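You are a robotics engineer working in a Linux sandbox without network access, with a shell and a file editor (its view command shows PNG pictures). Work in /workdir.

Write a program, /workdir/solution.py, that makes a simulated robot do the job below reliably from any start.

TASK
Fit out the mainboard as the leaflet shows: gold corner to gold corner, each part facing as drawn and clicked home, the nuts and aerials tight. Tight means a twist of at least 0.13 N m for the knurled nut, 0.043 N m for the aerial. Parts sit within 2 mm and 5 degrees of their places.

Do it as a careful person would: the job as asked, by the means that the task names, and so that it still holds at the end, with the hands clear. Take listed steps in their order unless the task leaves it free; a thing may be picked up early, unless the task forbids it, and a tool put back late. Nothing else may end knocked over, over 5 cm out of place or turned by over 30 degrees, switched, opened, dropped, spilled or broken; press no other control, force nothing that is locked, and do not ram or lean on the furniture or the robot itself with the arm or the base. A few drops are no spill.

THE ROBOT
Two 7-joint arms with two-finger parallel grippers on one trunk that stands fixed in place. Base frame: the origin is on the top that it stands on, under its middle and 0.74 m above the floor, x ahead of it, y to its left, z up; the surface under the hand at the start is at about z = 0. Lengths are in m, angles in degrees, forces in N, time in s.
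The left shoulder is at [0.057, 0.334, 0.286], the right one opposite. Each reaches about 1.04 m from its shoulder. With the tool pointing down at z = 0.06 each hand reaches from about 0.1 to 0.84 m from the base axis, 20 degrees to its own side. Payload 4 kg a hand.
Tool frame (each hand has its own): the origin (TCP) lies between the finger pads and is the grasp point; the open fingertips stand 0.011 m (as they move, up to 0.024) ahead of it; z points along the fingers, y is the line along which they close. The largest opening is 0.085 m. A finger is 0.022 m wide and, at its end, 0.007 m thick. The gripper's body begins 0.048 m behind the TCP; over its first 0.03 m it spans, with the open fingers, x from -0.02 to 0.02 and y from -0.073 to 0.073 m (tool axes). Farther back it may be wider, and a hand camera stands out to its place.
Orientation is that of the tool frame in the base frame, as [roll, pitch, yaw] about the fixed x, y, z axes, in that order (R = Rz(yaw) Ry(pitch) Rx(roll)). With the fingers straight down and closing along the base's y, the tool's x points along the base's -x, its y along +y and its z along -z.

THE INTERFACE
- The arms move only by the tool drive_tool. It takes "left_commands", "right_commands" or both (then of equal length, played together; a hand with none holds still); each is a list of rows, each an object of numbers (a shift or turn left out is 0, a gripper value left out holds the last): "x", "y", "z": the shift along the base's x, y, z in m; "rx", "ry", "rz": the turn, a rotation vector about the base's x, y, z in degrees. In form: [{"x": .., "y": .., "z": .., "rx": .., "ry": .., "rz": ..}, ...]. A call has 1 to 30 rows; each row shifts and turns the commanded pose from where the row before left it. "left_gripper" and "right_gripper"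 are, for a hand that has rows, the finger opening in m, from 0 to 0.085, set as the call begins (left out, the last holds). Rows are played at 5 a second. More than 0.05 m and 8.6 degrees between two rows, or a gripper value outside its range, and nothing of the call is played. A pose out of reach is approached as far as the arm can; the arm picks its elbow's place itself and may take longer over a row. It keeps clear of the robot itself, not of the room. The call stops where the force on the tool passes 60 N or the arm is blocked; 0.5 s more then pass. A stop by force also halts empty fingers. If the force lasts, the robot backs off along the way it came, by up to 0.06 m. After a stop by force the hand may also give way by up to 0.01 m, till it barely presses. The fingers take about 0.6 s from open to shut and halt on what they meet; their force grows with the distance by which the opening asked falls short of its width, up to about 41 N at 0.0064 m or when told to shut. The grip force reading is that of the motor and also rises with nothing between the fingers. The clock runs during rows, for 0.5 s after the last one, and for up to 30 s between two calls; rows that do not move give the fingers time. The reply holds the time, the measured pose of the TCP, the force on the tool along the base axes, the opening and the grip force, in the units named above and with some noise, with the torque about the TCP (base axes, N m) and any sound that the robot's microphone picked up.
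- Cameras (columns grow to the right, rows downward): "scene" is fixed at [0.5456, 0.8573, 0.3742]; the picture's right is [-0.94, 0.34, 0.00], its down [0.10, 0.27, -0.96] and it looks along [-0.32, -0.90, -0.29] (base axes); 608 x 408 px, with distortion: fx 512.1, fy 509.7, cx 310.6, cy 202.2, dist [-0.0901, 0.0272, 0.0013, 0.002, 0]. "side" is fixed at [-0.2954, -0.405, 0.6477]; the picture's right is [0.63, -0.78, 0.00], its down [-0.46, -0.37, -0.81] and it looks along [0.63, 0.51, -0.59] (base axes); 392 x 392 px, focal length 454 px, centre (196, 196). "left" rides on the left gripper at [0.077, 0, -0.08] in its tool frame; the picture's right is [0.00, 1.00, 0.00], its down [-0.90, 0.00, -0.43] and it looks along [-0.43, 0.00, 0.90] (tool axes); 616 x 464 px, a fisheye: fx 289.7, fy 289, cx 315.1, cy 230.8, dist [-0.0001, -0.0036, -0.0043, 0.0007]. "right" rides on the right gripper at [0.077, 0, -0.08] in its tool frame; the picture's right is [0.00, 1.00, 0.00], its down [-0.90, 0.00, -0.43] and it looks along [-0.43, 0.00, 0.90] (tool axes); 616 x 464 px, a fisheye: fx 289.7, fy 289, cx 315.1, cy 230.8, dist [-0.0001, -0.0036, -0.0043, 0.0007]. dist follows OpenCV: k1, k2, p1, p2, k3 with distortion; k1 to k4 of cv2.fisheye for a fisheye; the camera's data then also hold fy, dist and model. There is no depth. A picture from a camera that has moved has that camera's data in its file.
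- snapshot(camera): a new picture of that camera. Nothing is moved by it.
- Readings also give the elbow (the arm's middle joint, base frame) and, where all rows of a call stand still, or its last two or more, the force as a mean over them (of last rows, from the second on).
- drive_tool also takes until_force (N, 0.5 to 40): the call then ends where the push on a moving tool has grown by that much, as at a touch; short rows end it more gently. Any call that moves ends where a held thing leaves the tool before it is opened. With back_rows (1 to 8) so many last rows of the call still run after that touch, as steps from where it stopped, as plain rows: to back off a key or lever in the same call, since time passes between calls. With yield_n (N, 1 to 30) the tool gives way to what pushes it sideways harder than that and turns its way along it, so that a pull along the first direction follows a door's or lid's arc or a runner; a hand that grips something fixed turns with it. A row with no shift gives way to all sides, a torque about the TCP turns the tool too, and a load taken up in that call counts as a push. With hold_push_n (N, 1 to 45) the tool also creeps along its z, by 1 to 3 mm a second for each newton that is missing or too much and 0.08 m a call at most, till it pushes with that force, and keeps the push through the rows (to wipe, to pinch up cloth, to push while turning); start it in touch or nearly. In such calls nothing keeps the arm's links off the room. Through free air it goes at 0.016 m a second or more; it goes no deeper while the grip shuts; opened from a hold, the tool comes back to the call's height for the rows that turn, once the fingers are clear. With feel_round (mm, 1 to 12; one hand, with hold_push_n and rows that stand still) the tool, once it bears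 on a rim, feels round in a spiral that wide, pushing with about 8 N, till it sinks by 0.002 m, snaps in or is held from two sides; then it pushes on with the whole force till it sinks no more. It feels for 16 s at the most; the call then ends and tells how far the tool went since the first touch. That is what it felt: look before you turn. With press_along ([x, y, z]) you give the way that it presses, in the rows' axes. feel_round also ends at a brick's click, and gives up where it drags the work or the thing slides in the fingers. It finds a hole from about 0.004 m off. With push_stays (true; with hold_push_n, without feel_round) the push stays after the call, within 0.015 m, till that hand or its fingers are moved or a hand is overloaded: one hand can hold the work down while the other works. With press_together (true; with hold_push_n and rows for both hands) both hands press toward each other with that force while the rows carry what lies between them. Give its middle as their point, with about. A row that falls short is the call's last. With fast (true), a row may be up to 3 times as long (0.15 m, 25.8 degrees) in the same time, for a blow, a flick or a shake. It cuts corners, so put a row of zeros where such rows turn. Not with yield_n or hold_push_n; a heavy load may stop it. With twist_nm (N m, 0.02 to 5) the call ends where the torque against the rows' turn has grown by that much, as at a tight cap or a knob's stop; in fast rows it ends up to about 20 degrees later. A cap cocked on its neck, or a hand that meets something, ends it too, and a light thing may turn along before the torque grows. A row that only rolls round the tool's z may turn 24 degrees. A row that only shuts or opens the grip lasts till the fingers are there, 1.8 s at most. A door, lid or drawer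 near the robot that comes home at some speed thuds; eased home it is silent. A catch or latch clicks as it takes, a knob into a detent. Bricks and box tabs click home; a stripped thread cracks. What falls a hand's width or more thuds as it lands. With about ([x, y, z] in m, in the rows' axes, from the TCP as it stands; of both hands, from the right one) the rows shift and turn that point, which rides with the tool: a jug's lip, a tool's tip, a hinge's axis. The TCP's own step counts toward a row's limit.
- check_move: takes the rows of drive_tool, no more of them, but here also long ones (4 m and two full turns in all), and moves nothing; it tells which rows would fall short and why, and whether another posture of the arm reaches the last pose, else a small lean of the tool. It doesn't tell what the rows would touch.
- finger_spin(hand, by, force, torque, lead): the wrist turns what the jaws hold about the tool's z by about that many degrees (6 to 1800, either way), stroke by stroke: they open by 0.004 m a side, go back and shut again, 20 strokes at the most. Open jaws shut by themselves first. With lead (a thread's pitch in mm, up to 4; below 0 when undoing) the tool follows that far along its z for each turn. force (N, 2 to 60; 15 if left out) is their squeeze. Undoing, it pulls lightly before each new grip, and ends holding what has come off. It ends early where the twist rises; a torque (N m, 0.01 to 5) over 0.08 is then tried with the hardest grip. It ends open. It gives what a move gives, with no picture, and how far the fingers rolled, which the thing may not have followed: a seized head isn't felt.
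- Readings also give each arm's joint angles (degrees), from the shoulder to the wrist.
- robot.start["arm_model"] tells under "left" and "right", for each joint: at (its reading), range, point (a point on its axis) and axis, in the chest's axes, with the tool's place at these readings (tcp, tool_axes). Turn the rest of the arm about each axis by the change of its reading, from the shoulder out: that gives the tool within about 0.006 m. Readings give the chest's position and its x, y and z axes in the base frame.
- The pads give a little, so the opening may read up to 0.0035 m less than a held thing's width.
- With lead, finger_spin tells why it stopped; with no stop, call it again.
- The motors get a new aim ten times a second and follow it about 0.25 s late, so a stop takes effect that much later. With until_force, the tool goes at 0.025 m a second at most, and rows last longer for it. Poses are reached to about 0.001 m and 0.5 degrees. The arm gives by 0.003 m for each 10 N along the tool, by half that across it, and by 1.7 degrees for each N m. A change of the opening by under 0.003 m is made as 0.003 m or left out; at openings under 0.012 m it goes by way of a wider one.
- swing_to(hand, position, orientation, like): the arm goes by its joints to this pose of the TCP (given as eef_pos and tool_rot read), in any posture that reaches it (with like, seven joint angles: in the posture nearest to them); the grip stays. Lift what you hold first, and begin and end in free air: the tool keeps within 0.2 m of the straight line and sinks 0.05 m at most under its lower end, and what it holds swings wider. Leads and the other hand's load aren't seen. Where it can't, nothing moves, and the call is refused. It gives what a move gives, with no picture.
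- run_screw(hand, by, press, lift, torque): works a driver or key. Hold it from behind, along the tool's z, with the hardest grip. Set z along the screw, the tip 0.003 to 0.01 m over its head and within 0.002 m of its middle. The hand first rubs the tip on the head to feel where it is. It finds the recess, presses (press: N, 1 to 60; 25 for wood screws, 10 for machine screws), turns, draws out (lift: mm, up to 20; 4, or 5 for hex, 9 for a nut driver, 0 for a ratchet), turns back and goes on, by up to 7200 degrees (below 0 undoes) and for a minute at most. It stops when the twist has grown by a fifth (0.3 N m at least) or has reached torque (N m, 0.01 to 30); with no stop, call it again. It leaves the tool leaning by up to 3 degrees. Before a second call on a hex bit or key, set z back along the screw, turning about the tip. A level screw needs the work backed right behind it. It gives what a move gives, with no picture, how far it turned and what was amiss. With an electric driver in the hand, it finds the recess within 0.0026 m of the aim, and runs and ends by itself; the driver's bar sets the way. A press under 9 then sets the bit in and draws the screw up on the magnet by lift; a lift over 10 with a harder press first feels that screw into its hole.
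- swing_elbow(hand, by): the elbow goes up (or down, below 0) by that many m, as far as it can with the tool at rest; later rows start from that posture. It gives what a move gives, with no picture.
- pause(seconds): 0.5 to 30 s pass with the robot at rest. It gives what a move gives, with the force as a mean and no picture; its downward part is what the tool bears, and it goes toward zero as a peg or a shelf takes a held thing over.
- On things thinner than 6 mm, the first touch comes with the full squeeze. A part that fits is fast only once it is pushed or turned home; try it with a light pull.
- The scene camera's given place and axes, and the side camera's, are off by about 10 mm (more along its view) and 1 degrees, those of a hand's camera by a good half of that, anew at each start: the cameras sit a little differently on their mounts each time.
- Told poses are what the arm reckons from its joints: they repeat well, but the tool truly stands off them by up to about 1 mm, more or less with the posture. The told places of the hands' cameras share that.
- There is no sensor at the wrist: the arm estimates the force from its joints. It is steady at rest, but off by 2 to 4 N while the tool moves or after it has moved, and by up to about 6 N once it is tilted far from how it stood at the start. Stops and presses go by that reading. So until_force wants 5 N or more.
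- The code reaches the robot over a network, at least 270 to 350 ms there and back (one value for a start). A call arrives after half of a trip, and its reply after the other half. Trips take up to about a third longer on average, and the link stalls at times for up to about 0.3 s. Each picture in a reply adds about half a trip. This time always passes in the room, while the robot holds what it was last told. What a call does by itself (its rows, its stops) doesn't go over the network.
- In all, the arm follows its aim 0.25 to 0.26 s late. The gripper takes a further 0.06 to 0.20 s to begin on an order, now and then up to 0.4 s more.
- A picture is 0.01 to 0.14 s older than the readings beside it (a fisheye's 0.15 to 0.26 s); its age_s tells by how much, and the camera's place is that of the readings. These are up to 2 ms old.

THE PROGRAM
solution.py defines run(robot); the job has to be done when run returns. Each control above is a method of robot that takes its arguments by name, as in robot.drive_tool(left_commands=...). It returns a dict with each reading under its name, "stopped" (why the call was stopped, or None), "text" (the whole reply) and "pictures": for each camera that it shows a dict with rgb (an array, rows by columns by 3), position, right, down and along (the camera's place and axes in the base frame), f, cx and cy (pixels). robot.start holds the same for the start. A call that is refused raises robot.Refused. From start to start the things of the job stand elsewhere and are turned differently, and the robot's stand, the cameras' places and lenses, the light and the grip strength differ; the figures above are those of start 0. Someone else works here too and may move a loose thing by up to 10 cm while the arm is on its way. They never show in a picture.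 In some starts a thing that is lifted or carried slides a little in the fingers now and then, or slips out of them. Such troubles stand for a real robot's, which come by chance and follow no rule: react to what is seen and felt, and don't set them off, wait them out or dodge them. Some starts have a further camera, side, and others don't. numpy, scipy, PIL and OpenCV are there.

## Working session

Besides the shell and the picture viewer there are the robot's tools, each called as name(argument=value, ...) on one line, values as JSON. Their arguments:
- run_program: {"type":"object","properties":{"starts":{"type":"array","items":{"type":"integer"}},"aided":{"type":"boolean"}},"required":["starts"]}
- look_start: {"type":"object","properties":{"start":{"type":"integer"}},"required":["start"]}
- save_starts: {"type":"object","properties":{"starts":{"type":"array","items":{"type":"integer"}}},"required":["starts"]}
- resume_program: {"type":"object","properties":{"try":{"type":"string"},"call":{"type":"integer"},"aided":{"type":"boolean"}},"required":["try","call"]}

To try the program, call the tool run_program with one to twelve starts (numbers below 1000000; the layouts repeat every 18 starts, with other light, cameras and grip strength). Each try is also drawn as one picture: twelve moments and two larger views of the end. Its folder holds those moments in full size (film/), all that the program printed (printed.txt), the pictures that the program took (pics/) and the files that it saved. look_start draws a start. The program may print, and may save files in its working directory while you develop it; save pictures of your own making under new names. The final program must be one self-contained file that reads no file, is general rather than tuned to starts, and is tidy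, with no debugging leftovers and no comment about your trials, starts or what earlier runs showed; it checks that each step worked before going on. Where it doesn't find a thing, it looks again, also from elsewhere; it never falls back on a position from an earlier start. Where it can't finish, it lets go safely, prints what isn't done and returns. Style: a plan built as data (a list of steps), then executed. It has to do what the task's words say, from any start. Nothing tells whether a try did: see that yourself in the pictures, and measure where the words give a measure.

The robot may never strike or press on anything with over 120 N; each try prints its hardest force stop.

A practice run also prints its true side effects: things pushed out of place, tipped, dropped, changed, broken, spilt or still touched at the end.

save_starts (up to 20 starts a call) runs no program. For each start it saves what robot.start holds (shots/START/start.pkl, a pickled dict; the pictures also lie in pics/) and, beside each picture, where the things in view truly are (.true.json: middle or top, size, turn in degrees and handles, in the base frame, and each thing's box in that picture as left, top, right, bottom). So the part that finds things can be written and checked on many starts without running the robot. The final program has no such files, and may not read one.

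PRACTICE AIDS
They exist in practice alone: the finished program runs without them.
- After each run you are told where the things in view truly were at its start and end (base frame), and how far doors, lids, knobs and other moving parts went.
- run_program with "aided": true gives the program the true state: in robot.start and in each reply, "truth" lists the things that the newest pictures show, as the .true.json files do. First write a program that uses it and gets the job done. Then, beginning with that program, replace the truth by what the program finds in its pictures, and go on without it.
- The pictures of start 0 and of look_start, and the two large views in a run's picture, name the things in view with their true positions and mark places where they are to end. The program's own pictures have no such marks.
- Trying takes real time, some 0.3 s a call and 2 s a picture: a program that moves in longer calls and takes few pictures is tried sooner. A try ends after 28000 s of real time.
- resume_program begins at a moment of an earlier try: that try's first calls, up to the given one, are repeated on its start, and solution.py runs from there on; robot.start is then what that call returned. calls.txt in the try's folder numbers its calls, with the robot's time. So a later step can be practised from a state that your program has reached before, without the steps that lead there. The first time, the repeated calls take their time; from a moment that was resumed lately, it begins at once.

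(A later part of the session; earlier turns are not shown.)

```bash
cd /workdir; ls; wc -l src/*.py tools/*; cat src/10_geom.py src/20_kin.py src/30_shape.py
```

```text
pics
runs
shots
solution.py
src
start0
tmp
tools
   90 src/10_geom.py
   75 src/20_kin.py
  183 src/30_shape.py
   72 src/40_things.py
   80 src/45_kinds.py
  232 src/50_see.py
  131 src/55_find.py
  124 src/60_rig.py
   19 tools/b8.py
   30 tools/base.py
   44 tools/calib.py
   30 tools/cam.py
   29 tools/dev.py
   50 tools/exp.py
   81 tools/exp2.py
   59 tools/lib.py
   47 tools/meas.py
    2 tools/mk.sh
    2 tools/mkexp.sh
   15 tools/mont.py
   10 tools/pk.py
   11 tools/side.py
    7 tools/truth.py
   20 tools/vis.py
 1443 total
import copy
import itertools
from collections import namedtuple
from dataclasses import dataclass
from functools import cached_property, lru_cache

import cv2
import numpy as np
from scipy.ndimage import gaussian_filter1d
from scipy.optimize import least_squares
from scipy.spatial.transform import Rotation

MM = 0.001
HANDS = ("left", "right")
OTHER = {"left": "right", "right": "left"}


class Trouble(Exception):
    """A step went wrong in a way that a fresh attempt may put right."""


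# ---------------------------------------------------------------- poses (4 x 4, metres)

def shift(x=0.0, y=0.0, z=0.0):
    pose = np.eye(4)
    pose[:3, 3] = x, y, z
    return pose


def shift_mm(x=0.0, y=0.0, z=0.0):
    return shift(x * MM, y * MM, z * MM)


def turn(axis, degrees):
    pose = np.eye(4)
    i, j = {"x": (1, 2), "y": (2, 0), "z": (0, 1)}[axis]
    c, s = np.cos(np.radians(degrees)), np.sin(np.radians(degrees))
    pose[i, i], pose[i, j], pose[j, i], pose[j, j] = c, -s, s, c
    return pose


def pose_of(position, rotation):
    pose = np.eye(4)
    pose[:3, :3], pose[:3, 3] = rotation, position
    return pose


def inv(pose):
    return pose_of(-pose[:3, :3].T @ pose[:3, 3], pose[:3, :3].T)


def apply(pose, points):
    return np.asarray(points, float) @ pose[:3, :3].T + pose[:3, 3]


def twist_pose(twist):
    """The pose that a shift (m) and a rotation vector (rad) make."""
    return pose_of(twist[:3], cv2.Rodrigues(np.array(twist[3:6], float))[0])


def pose_twist(pose):
    return np.r_[pose[:3, 3], Rotation.from_matrix(pose[:3, :3]).as_rotvec()]


def apart(a, b):
    """Distance (m) and angle (degrees) between two poses."""
    twist = pose_twist(inv(a) @ b)
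    return np.linalg.norm(twist[:3]), np.degrees(np.linalg.norm(twist[3:]))


def yaw_of(pose):
    return np.degrees(np.arctan2(pose[1, 0], pose[0, 0]))


def unit(vectors):
    vectors = np.asarray(vectors, float)
    return vectors / (np.linalg.norm(vectors, axis=-1, keepdims=True) + 1e-12)


def raised(pose, height):
    return shift(z=height) @ pose


def tool_pose(reply, hand):
    rotation = Rotation.from_euler("xyz", reply[hand + "_tool_rot"], degrees=True)
    return pose_of(reply[hand + "_eef_pos"], rotation.as_matrix())


DOWN = turn("y", 180)


# ---------------------------------------------------------------- arm kinematics

class Chain:
    """One arm's joints, to choose postures with the elbow high and no joint near its stop."""

    def __init__(self, start, hand):
        model = start["arm_model"][hand]
        chest = pose_of(start["chest position"], np.array(start["chest axes"]).T)
        self.side = 1 if hand == "left" else -1
        self.zero = np.radians(model["at"])
        self.limits = np.radians(model["range"])
        self.points = apply(chest, model["point"])
        self.axes = unit(np.array(model["axis"]) @ chest[:3, :3].T)
        self.tool = chest @ pose_of(model["tcp"], Rotation.from_matrix(np.array(model["tool_axes"]).T).as_matrix())
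        self.cross = np.array([np.cross(np.eye(3), axis) for axis in self.axes])

    def forward(self, q):
        """Tool rotations and positions, joint points and joint axes for rows of joint angles."""
        rotation, offset = np.tile(np.eye(3), (len(q), 1, 1)), np.zeros((len(q), 3))
        points, axes = [], []
        for k, cross in enumerate(self.cross):
            points.append(rotation @ self.points[k] + offset)
            axes.append(rotation @ self.axes[k])
            angle = (q[:, k] - self.zero[k])[:, None, None]
            rotation = rotation @ (np.eye(3) + np.sin(angle) * cross + (1 - np.cos(angle)) * (cross @ cross))
            offset = points[k] - rotation @ self.points[k]
        return (rotation @ self.tool[:3, :3], rotation @ self.tool[:3, 3] + offset,
                np.stack(points, 1), np.stack(axes, 1))

    def solve(self, targets, seeds, rounds=25):
        """Joint angles that reach the target (or each its own target) from the seeds, and which got there."""
        q = np.array(seeds, float)
        freedom = np.array([1, 1, 0.15, 1, 1, 1, 1])
        for _ in range(rounds):
            rotation, position, points, axes = self.forward(q)
            spin = Rotation.from_matrix(targets[..., :3, :3] @ rotation.transpose(0, 2, 1)).as_rotvec()
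            error = np.c_[targets[..., :3, 3] - position, 0.3 * spin]
            miss = np.linalg.norm(error, axis=1)
            if miss.max() < 3e-4:
                break
            jac = np.concatenate([np.cross(axes, position[:, None] - points), 0.3 * axes], 2) * freedom[:, None]
            gram = jac.transpose(0, 2, 1) @ jac + 2e-4 * np.eye(6)
            step = (jac @ np.linalg.solve(gram, error[..., None]))[..., 0] * freedom
            q += step / np.maximum(1, np.abs(step).max(1, keepdims=True) / 0.6)
        return q, miss < 1e-3

    def strain(self, q):
        """How awkward postures are; infinite where they are not to be used."""
        margin = np.degrees(np.minimum(q - self.limits[:, 0], self.limits[:, 1] - q))
        elbow = self.forward(q)[2][:, 3]
        cost = (np.clip(1 - margin / [22, 22, 22, 22, 22, 22, 70], 0, None) ** 2).sum(1) * 3
        cost += np.clip(0.58 - elbow[:, 2], 0, None) * 4 + np.clip(0.22 - self.side * elbow[:, 1], 0, None) * 8
        cost += np.clip(1 - np.abs(np.degrees(q[:, 5])) / 20, 0, None) + 0.5 * (q[:, 5] < 0)
        cost += np.clip(1 - np.degrees(q[:, 3]) / 35, 0, None) * 3
        return np.where((margin.min(1) > 3) & (elbow[:, 2] > 0.27), cost, np.inf)

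    def postures(self, poses):
        """For each tool pose the easiest posture and its strain."""
        poses = np.array(poses).reshape(-1, 4, 4)
        reach = poses[:, :3, 3] - 0.25 * poses[:, :3, 2] - self.points[1]
        swivels = np.radians([40, 15, -15, -40])
        seeds = np.array([[-0.7 * swivel, 0.6, swivel, 1.7, -0.5 * swivel, 1.0, spin]
                          for swivel in swivels for spin in (-1.5, 1.5)])
        seeds = seeds + np.outer(np.arctan2(reach[:, 1], reach[:, 0]) * self.axes[0][2], np.eye(7)[0])[:, None]
        q, reached = self.solve(np.repeat(poses, seeds.shape[1], 0), seeds.reshape(-1, 7), 15)
        q = (q + np.pi) % (2 * np.pi) - np.pi
        strains = np.where(reached, self.strain(q), np.inf).reshape(len(poses), -1)
        return q.reshape(len(poses), -1, 7)[np.arange(len(poses)), strains.argmin(1)], strains.min(1)

    def follow(self, q, poses):
        """The posture after passing through the poses."""
        for pose in poses:
            q = self.solve(pose, [q], 4)[0][0]
        return q


# ---------------------------------------------------------------- shapes made of convex prisms

# A colour is one or two bands. A band runs between two chromas (red over green, green over blue;
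# logarithms, with the table's wood at zero) and has a width, a range of lightness (a logarithm, the
# wood again at zero) and a weight.
NEUTRAL = np.float32([-0.15, -0.23])
PLAIN = (-0.19, -0.29, -0.11, -0.18, 0.05)
COLOURS = {
    "wood": [(-0.02, -0.03, 0.10, 0.12, 0.05, -1.2, 0.6, 1)],
    "grey": [(*PLAIN, -1.4, 0.1, 1), (-0.11, -0.18, 0.00, -0.03, 0.05, -1.8, -0.8, 0.7)],
    "black": [(*PLAIN, -3.0, -0.5, 1), (-0.20, -0.28, 0.05, 0.05, 0.08, -3.0, -1.1, 1)],
    "white": [(*PLAIN, -0.4, 1.0, 1), (-0.11, -0.18, -0.03, -0.06, 0.05, -0.8, -0.2, 0.5)],
    "metal": [(*PLAIN, -1.3, 1.0, 1), (-0.11, -0.18, 0.00, -0.02, 0.04, -1.2, -0.4, 0.6)],
    "mirror": [(*PLAIN, -1.2, 1.0, 1), (-0.11, -0.20, 0.12, -0.12, 0.06, -1.2, -0.3, 1)],
    "green": [(-0.33, -0.10, -1.10, 0.08, 0.10, -2.0, 0.2, 1)],
    "teal": [(-0.30, -0.15, -1.00, -0.10, 0.10, -2.0, 0.1, 1)],
    "blue": [(-0.40, -0.60, -1.00, -0.90, 0.12, -2.0, 0.1, 1), (-0.20, -0.40, -0.60, -0.60, 0.10, -3.0, -1.0, 0.8)],
    "red": [(0.30, -0.22, 1.10, -0.05, 0.11, -2.0, 0.3, 1)],
    "orange": [(0.26, 0.16, 0.66, 0.76, 0.10, -1.5, 0.4, 1)],
    "gold": [(-0.02, 0.28, 0.25, 1.20, 0.09, -1.3, 0.5, 1)],
}
COLOUR_TABLE = np.float32([(bands[0], bands[-1]) for bands in COLOURS.values()])
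WOOD = list(COLOURS).index("wood")

SPREAD = np.arange(1, 65) * 0.618034 % 1
DIRECTIONS = np.array([(np.cos(2.39996 * k) * np.sqrt(1 - z * z), np.sin(2.39996 * k) * np.sqrt(1 - z * z), z)
                       for k, z in enumerate(np.linspace(-0.996, 0.996, 260))])

Prism = namedtuple("Prism", "outline low high colour axis sharp")
Edges = namedtuple("Edges", "points tangents first second colours")
Skin = namedtuple("Skin", "points normals colours")
Body = namedtuple("Body", "shape pose")


def prism(outline, extent, colour, axis=2, sharp=True):
    """A convex outline (mm, in the two axes that follow the given one) drawn out along an axis."""
    outline = np.array(outline, float)
    (ax, ay), (bx, by) = outline[1] - outline[0], outline[2] - outline[1]
    outline = outline if ax * by > ay * bx else outline[::-1]
    return Prism(outline * MM, min(extent) * MM, max(extent) * MM, list(COLOURS).index(colour), axis, sharp)


def box(x, y, z, colour, sharp=True):
    return prism([(x[0], y[0]), (x[1], y[0]), (x[1], y[1]), (x[0], y[1])], z, colour, sharp=sharp)


def span(middle, size):
    return middle - size / 2, middle + size / 2


def rod(middle, radius, extent, colour, axis=2, sharp=True):
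    angles = np.arange(16) * np.pi / 8
    return prism(middle + 1.006 * radius * np.c_[np.cos(angles), np.sin(angles)], extent, colour, axis, sharp)


def walls(x, y, z, thickness, colour):
    return [box((x[0], x[0] + thickness), y, z, colour), box((x[1] - thickness, x[1]), y, z, colour),
            box(x, (y[0], y[0] + thickness), z, colour), box(x, (y[1] - thickness, y[1]), z, colour)]


def spaced(start, end, spacing):
    """Evenly spaced points between two ends, half a step away from each."""
    count = max(1, int(round(np.linalg.norm(np.subtract(end, start)) / spacing)))
    return start + np.multiply.outer((np.arange(count) + 0.5) / count, np.subtract(end, start))


def select(samples, rows):
    return type(samples)(*(column[rows] for column in samples))


def prism_samples(solid, spacing):
    """The corners, bounding planes, edge samples and skin samples of one prism."""
    outline, up = solid.outline, np.array([0.0, 0.0, 1.0])
    along = unit(np.roll(outline, -1, 0) - outline)
    sides = np.c_[along[:, 1], -along[:, 0], np.zeros(len(outline))]
    below, above = (np.c_[outline, np.full(len(outline), z)] for z in (solid.low, solid.high))
    normals = np.r_[sides, [-up, up]]
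    offsets = np.r_[(sides * below).sum(1), -solid.low, solid.high]
    edges, skin = [], []
    for k, side in enumerate(sides):
        after = (k + 1) % len(sides)
        lines = [(below[k], below[after], -up), (above[k], above[after], up), (below[k], above[k], sides[k - 1])]
        for start, end, other in lines:
            if solid.sharp and np.linalg.norm(end - start) > 1.05 * MM:
                edges += [(point, unit(end - start), side, other) for point in spaced(start, end, spacing)]
        for foot in spaced(below[k], below[after], spacing):
            skin += [(point, side) for point in spaced(foot, foot + up * (solid.high - solid.low), spacing)]
    for xy in itertools.product(*(spaced(low, high, spacing) for low, high in zip(outline.min(0), outline.max(0)))):
        if (sides[:, :2] @ xy < offsets[:-2]).all():
            skin += [((*xy, solid.low), -up), ((*xy, solid.high), up)]
    order = np.roll([0, 1, 2], solid.axis + 1)
    return (np.r_[below, above][:, order], np.c_[normals[:, order], offsets],
            np.array(edges).reshape(-1, 4, 3)[..., order], np.array(skin)[..., order])


class Shape:
    """A rigid thing's geometry: planes for sight lines and clearances, samples to match with pictures."""

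    def __init__(self, solids, spacing):
        corners, planes, edges, skin = zip(*(prism_samples(solid, spacing * MM) for solid in solids))
        colours = np.array([solid.colour for solid in solids])
        self.solids, self.spacing, self.blocks = solids, spacing, corners
        self.corners, self.planes = np.concatenate(corners), np.concatenate(planes)
        self.firsts = np.cumsum([0] + [len(group) for group in planes[:-1]])
        self.middle = (self.corners.min(0) + self.corners.max(0)) / 2
        self.size = np.ptp(self.corners, axis=0)
        self.radius = np.linalg.norm(self.size) / 2
        owners = np.repeat(np.arange(len(solids)), [len(group) for group in edges])
        self.edges = Edges(*np.concatenate(edges).transpose(1, 0, 2), colours[owners])
        depths = self.depths(self.edges.points)
        depths[np.arange(len(owners)), owners] = 1
        seam = (depths < 1e-5) & (colours == colours[owners][:, None])
        self.edges = select(self.edges, ~seam.any(1) & (depths.min(1) > -1e-5))
        self.skin = Skin(*np.concatenate(skin).transpose(1, 0, 2), np.repeat(colours, [len(group) for group in skin]))
        self.skin = select(self.skin, self.depths(self.skin.points + 0.1 * MM * self.skin.normals).min(1) > 0)
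        self.cloud = np.r_[self.corners, self.edges.points, self.skin.points]
        self.halo = np.clip(0.12 * np.median(self.size), 3 * MM, 12 * MM)

    @cached_property
    def sketches(self):
        """For each of the directions: some skin points in sight, then some points just outside the outline."""
        skin, edges, points, colours = self.skin, self.edges, [], []
        for sight in DIRECTIONS:
            eye = self.middle + 0.4 * sight
            inside = np.flatnonzero(skin.normals @ sight > 0.05)
            inside = inside[~self.hides(eye, skin.points[inside] + 0.2 * MM * sight)]
            areas = skin.normals[inside] @ sight
            odds = np.cumsum(areas / np.sqrt(np.bincount(skin.colours[inside], areas)[skin.colours[inside]]))
            inside = inside[np.searchsorted(odds, SPREAD * odds[-1])]
            outward = unit(np.cross(edges.tangents, sight))
            outward *= np.sign((outward * (edges.first + edges.second)).sum(1, keepdims=True))
            around = edges.points + self.halo * outward
            outside = np.flatnonzero((edges.first @ sight > 0) != (edges.second @ sight > 0))
            outside = outside[~self.hides(eye, 2 * around[outside] - 0.5 * self.halo * outward[outside] - eye)]
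            outside = outside[(SPREAD * len(outside)).astype(int)]
            points.append([skin.points[inside], around[outside]])
            colours.append([skin.colours[inside], edges.colours[outside]])
        return np.float32(points), np.array(colours)

    def depths(self, points):
        """How far each point lies outside each prism (negative inside)."""
        return np.maximum.reduceat(points @ self.planes[:, :3].T - self.planes[:, 3], self.firsts, axis=-1)

    def hides(self, eye, points):
        """Whether the sight line from the eye to each point passes through the shape."""
        near = (self.planes[:, :3] @ eye - self.planes[:, 3] + 0.04 * MM).astype(np.float32)
        far = (points @ self.planes[:, :3].T - self.planes[:, 3] + 0.04 * MM).astype(np.float32)
        crossing = near / (near - far + np.float32(1e-12))
        enter = np.where(near > 0, np.where(far < 0, crossing, 2), 0)
        leave = np.where((near <= 0) & (far > 0), crossing, 1)
        return (np.maximum.reduceat(enter, self.firsts, axis=1) < np.minimum.reduceat(leave, self.firsts, axis=1)).any(1)


def middle_of(body):
    return apply(body.pose, body.shape.middle)


def finger_reach(opening):
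    """How far the fingertips stand ahead of the TCP at an opening (both in mm)."""
    return np.sqrt(57.5 ** 2 - (opening / 2 - 5.7) ** 2) - 33.5


@lru_cache(maxsize=None)
def gripper_shape(opening, with_camera=True):
    """The gripper in its tool frame, at an opening in whole mm."""
    gap, tip = opening / 2, finger_reach(opening)
    solids = [box((-38, 38), (-45, 45), (-200, -64), "black")]
    for side in (-1, 1):
        back = [(gap, tip - 6), (gap + 13, tip - 6), (gap + 15, tip - 36), (gap, tip - 36)]
        link = [(gap + 1, tip - 36), (gap + 16, tip - 35), (gap + 33, tip - 47), (gap + 33, tip - 58), (gap + 1, tip - 50)]
        crank = [(gap + 1, tip - 44), (gap + 33, tip - 50), (max(64, gap + 33), -58), (64, -80), (6, -80), (5, -62)]
        solids += [box((-11, 11), (side * gap, side * (gap + 7)), (tip - 37.5, tip), "black")]
        solids += [prism(cv2.convexHull(np.float32(outline) * np.float32([side, 1]))[:, 0], span(0, width), "black", 0)
                   for outline, width in ((back, 15), (link, 27), (crank, 39))]
    if with_camera:
        solids.append(box((38, 98), (-21, 21), (-112, -64), "black"))
    return Shape(solids, 6)


def gripper(pose, opening, with_camera=True):
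    return Body(gripper_shape(int(round(opening / MM)), with_camera), pose)
```

```bash
cd /workdir; cat src/40_things.py src/45_kinds.py
```

```text
# ---------------------------------------------------------------- the things of the job (mm)
# The board's origin is under the middle of its stand. A part's origin is under its middle, and its
# axes are the board's once it is fitted.

BOARD = Shape([
    box(span(0, 270), span(0, 190), (0, 6.5), "grey"),
    box((-125, 78), span(0, 170), (16, 17.6), "green"),
    *walls(span(-62, 48.7), span(16, 48.7), (17.6, 24.5), 3.8, "white"),
    box(span(-62, 42), span(16, 42), (17.6, 21.8), "white", sharp=False),
    box(span(-62, 35.3), span(16, 35.3), (21.8, 22), "gold"),
    *[rod((-62, y), 3, (17.6, 42), "metal", sharp=False) for y in (-42, 74)],
    *[box(span(x, 8.3), (-56.5, 80.3), (17.6, 25), "black") for x in (0, 25)],
    *[box(span(x, 7.4), (80.3, 84.7), (17.6, 29.6), "white") for x in (0, 25)],
    *walls(span(63, 16.7), span(35, 57.8), (17.6, 30), 2.8, "white"),
    box(span(63, 12), span(35, 53), (17.6, 20), "white", sharp=False),
    box(span(63, 20), span(-32.5, 25), (17.6, 22.6), "metal"),
    box(span(-60.4, 92), span(-73, 9.8), (17.6, 27), "blue"),
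    box(span(-114, 22), span(22.2, 104), (17.6, 33.6), "metal"),
    *[rod((-114, y), 3, (33.6, 42), "gold") for y in (-12, 62)],
    box(span(110, 30), span(-55, 30), (6.5, 19.6), "grey"),
    box(span(110, 15), span(-55, 9.3), (19.6, 27.7), "metal"),
    box(span(110, 13), span(40, 77), (6.5, 26), "black"),
], 5)

PROCESSOR = Shape([
    box(span(0, 40), span(0, 40), (0, 1.6), "green"),
    box(span(0, 35), span(0, 35), (1.6, 6), "white"),
    prism([(-17, -17), (-6, -17), (-17, -6)], (6, 6.1), "gold", sharp=False),
], 2.5)

HEAT_SINK = Shape([
    box(span(0, 35), span(0, 35), (0, 3), "orange"),
    box(span(0, 18), span(0, 134), (3, 5), "metal"),
    box(span(0, 54), span(0, 54), (5, 32), "metal"),
    *[box(span(x, 3), span(y, 3), (32, 38), "metal", sharp=False) for x in (-20, 20) for y in (-20, 20)],
], 4)

NUT = Shape([rod((0, 0), 6.5, (0, 17), "metal"), rod((0, 0), 10, (17, 28), "metal")], 2.5)

FAN = Shape([box(span(0, 50), span(0, 50), (0, 14), "black"), rod((0, 0), 8, (14, 14.6), "orange")], 3.5)

MEMORY = Shape([
    box(span(0, 1.6), span(0, 128), (0, 6), "gold"),
    box(span(0, 7.2), (-65.5, 50.5), (6, 34), "red"),
    box(span(0, 7.2), (50.5, 65.5), (6, 34), "white"),
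], 3.5)

POWER_MODULE = Shape([
    box(span(0, 10), span(0, 51), (0, 12), "white"),
    box(span(0, 8), span(0, 51), (12, 38), "gold"),
    *[box((-5, -4), span(y, 10), (20, 30.5), "grey") for y in (-15, 0, 15)],
], 3)

CARD = Shape([
    box(span(-7, 84), span(6.45, 1.6), (0, 9), "gold"),
    box((-67, 68), span(6.45, 1.6), (9, 64), "blue"),
    box(span(0, 105), (-7.25, 5.65), (13, 61), "blue"),
    box((-68, -67), (-7.25, 8.5), (9, 68), "metal"),
    rod((37, 14.5), 19.5, (-7.5, -7.25), "black", axis=1),
    rod((37, 14.5), 7, (-7.8, -7.5), "metal", axis=1),
], 4.5)

STICK = Shape([box(span(0, 9), span(0, 4), (0, 7), "metal"), box(span(0, 17), span(0, 8), (7, 42), "orange")], 2.5)

DRIVE = Shape([
    box(span(0, 7), span(0, 70), (0, 100), "mirror"),
    box((-3.6, -3.5), span(0, 58), (30, 91.5), "teal"),
], 4.5)

AERIAL = Shape([rod((0, 0), 6, (0, 10), "gold"), rod((0, 0), 6, (10, 70), "black")], 3.5)


# ---------------------------------------------------------------- how each kind of part is handled

Grip = namedtuple("Grip", "pose width cost")
Site = namedtuple("Site", "axis width point")
Rest = namedtuple("Rest", "shape pose holder")


def grip_at(tip, closing, approach, width, cost=0.0):
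    """A grip in a part's frame whose fingertips, shut to the width, stand at tip (all in mm)."""
    position = (np.array(tip, float) - np.multiply(approach, finger_reach(width))) * MM
    return Grip(pose_of(position, np.c_[np.cross(closing, approach), closing, approach]), width * MM, cost)


def from_above(axis, width, height, offsets=(0,), leans=(0,), cost=0.0):
    """Grips from a part's top, with which it can be fitted, closing along its x (0) or y (1) axis."""
    closing, sideways, up = np.eye(3)[[axis, 1 - axis, 2]]
    return [grip_at(offset * sideways + height * up, sign * closing,
                    -np.cos(np.radians(lean)) * up - np.sin(np.radians(lean)) * sideways, width,
                    cost + abs(offset) / 12 + abs(lean) / 20)
            for sign in (1, -1) for offset in offsets for lean in leans]


def sites(axis, width, *points):
    """Places between two faces by which a part can be picked up however it lies."""
    return [Site(axis, width, np.array(point, float)) for point in points]


def lying(shape, rotation, floor=0.0):
    return Rest(shape, shift(z=floor - apply(rotation, shape.corners)[:, 2].min()) @ rotation, None)


def racked(shape, height, holder):
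    """A part that stands upright at a height (mm) with a holder round its foot."""
    return Rest(Shape([*shape.solids, holder], shape.spacing), shift_mm(z=height), Shape([holder], 4))


UPRIGHT, ON_ITS_SIDE = np.eye(4), turn("y", 90)
TUMBLED = (UPRIGHT, ON_ITS_SIDE, turn("y", -90), turn("x", 90), turn("x", -90), turn("x", 180))
ANY_TURN = tuple(range(0, 360, 30))


@dataclass(eq=False)
class Kind:
    """A kind of part; heights are in mm above its seat."""
    name: str
    shape: Shape
    grips: list
    sites: list
    rim: float
    rests: list
    turns: tuple = (0,)


KINDS = {kind.name: kind for kind in (
    Kind("processor", PROCESSOR, from_above(1, 35, 1.6), sites(0, 40, (0, 0, 1)), rim=2.5,
         rests=[racked(PROCESSOR, 18, box(span(0, 36), span(0, 36), (-12, 0), "black"))]),
    Kind("heat sink", HEAT_SINK, from_above(0, 54, 13) + from_above(1, 54, 13),
         sites(0, 54, (0, 0, 16)) + sites(1, 54, (0, 0, 19)), rim=11, rests=[lying(HEAT_SINK, UPRIGHT)], turns=(0, 180)),
    Kind("knurled nut", NUT, from_above(1, 20, 17.5), sites(1, 13, (0, 0, 3.5)), rim=9,
         rests=[lying(NUT, ON_ITS_SIDE)], turns=ANY_TURN),
    Kind("fan", FAN, from_above(0, 50, 3), sites(1, 50, (0, 0, 7)) + sites(0, 50, (0, 0, 7)), rim=6,
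         rests=[lying(FAN, UPRIGHT)], turns=(0, 90, 180, 270)),
    Kind("memory module", MEMORY, from_above(0, 7.2, 16, (0, -8, 8, -16, 16), (0, -15, 15, -28, 28, -38, 38)),
         sites(0, 7.2, (0, -35, 22), (0, 35, 22)) + sites(2, 34, (0, -33, 17), (0, 33, 17)), rim=5,
         rests=[racked(MEMORY, 6, box(span(0, 14), span(0, 138), (0, 12), "grey"))]),
    Kind("power module", POWER_MODULE, from_above(0, 9, 19), sites(1, 51, (0, 0, 8), (0, 0, 14)), rim=10,
         rests=[lying(POWER_MODULE, ON_ITS_SIDE), racked(POWER_MODULE, 6, box(span(0, 17), span(0, 58), (0, 8), "grey"))]),
    Kind("graphics card", CARD, from_above(1, 14.5, 42) + from_above(1, 14.5, 47, cost=0.3),
         sites(1, 14.5, (-32, 0, 37), (32, 0, 37)) + sites(2, 64, (-30, 3, 32), (24, 3, 32)), rim=7,
         rests=[racked(CARD, 6, box((-55, 45), (0, 13), (0, 9.5), "wood", sharp=False))]),
    Kind("boot stick", STICK, from_above(0, 17, 25) + from_above(1, 8, 25, cost=0.3),
         sites(0, 17, (0, 0, 11)) + sites(1, 8, (0, 0, 11)), rim=6,
         rests=[racked(STICK, 6, box(span(0, 24), span(0, 15), (0, 15), "grey"))], turns=(0, 180)),
    Kind("drive", DRIVE, from_above(0, 7, 72), sites(1, 70, (0, 0, 42)) + sites(0, 7, (0, -20, 42), (0, 20, 42)), rim=16,
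         rests=[racked(DRIVE, 6, box(span(0, 14), span(0, 77), (0, 17), "grey"))]),
    Kind("aerial", AERIAL, from_above(1, 12, 46), sites(1, 12, (0, 0, 26)), rim=8,
         rests=[lying(AERIAL, UPRIGHT, 6 * MM)], turns=ANY_TURN),
)}
```

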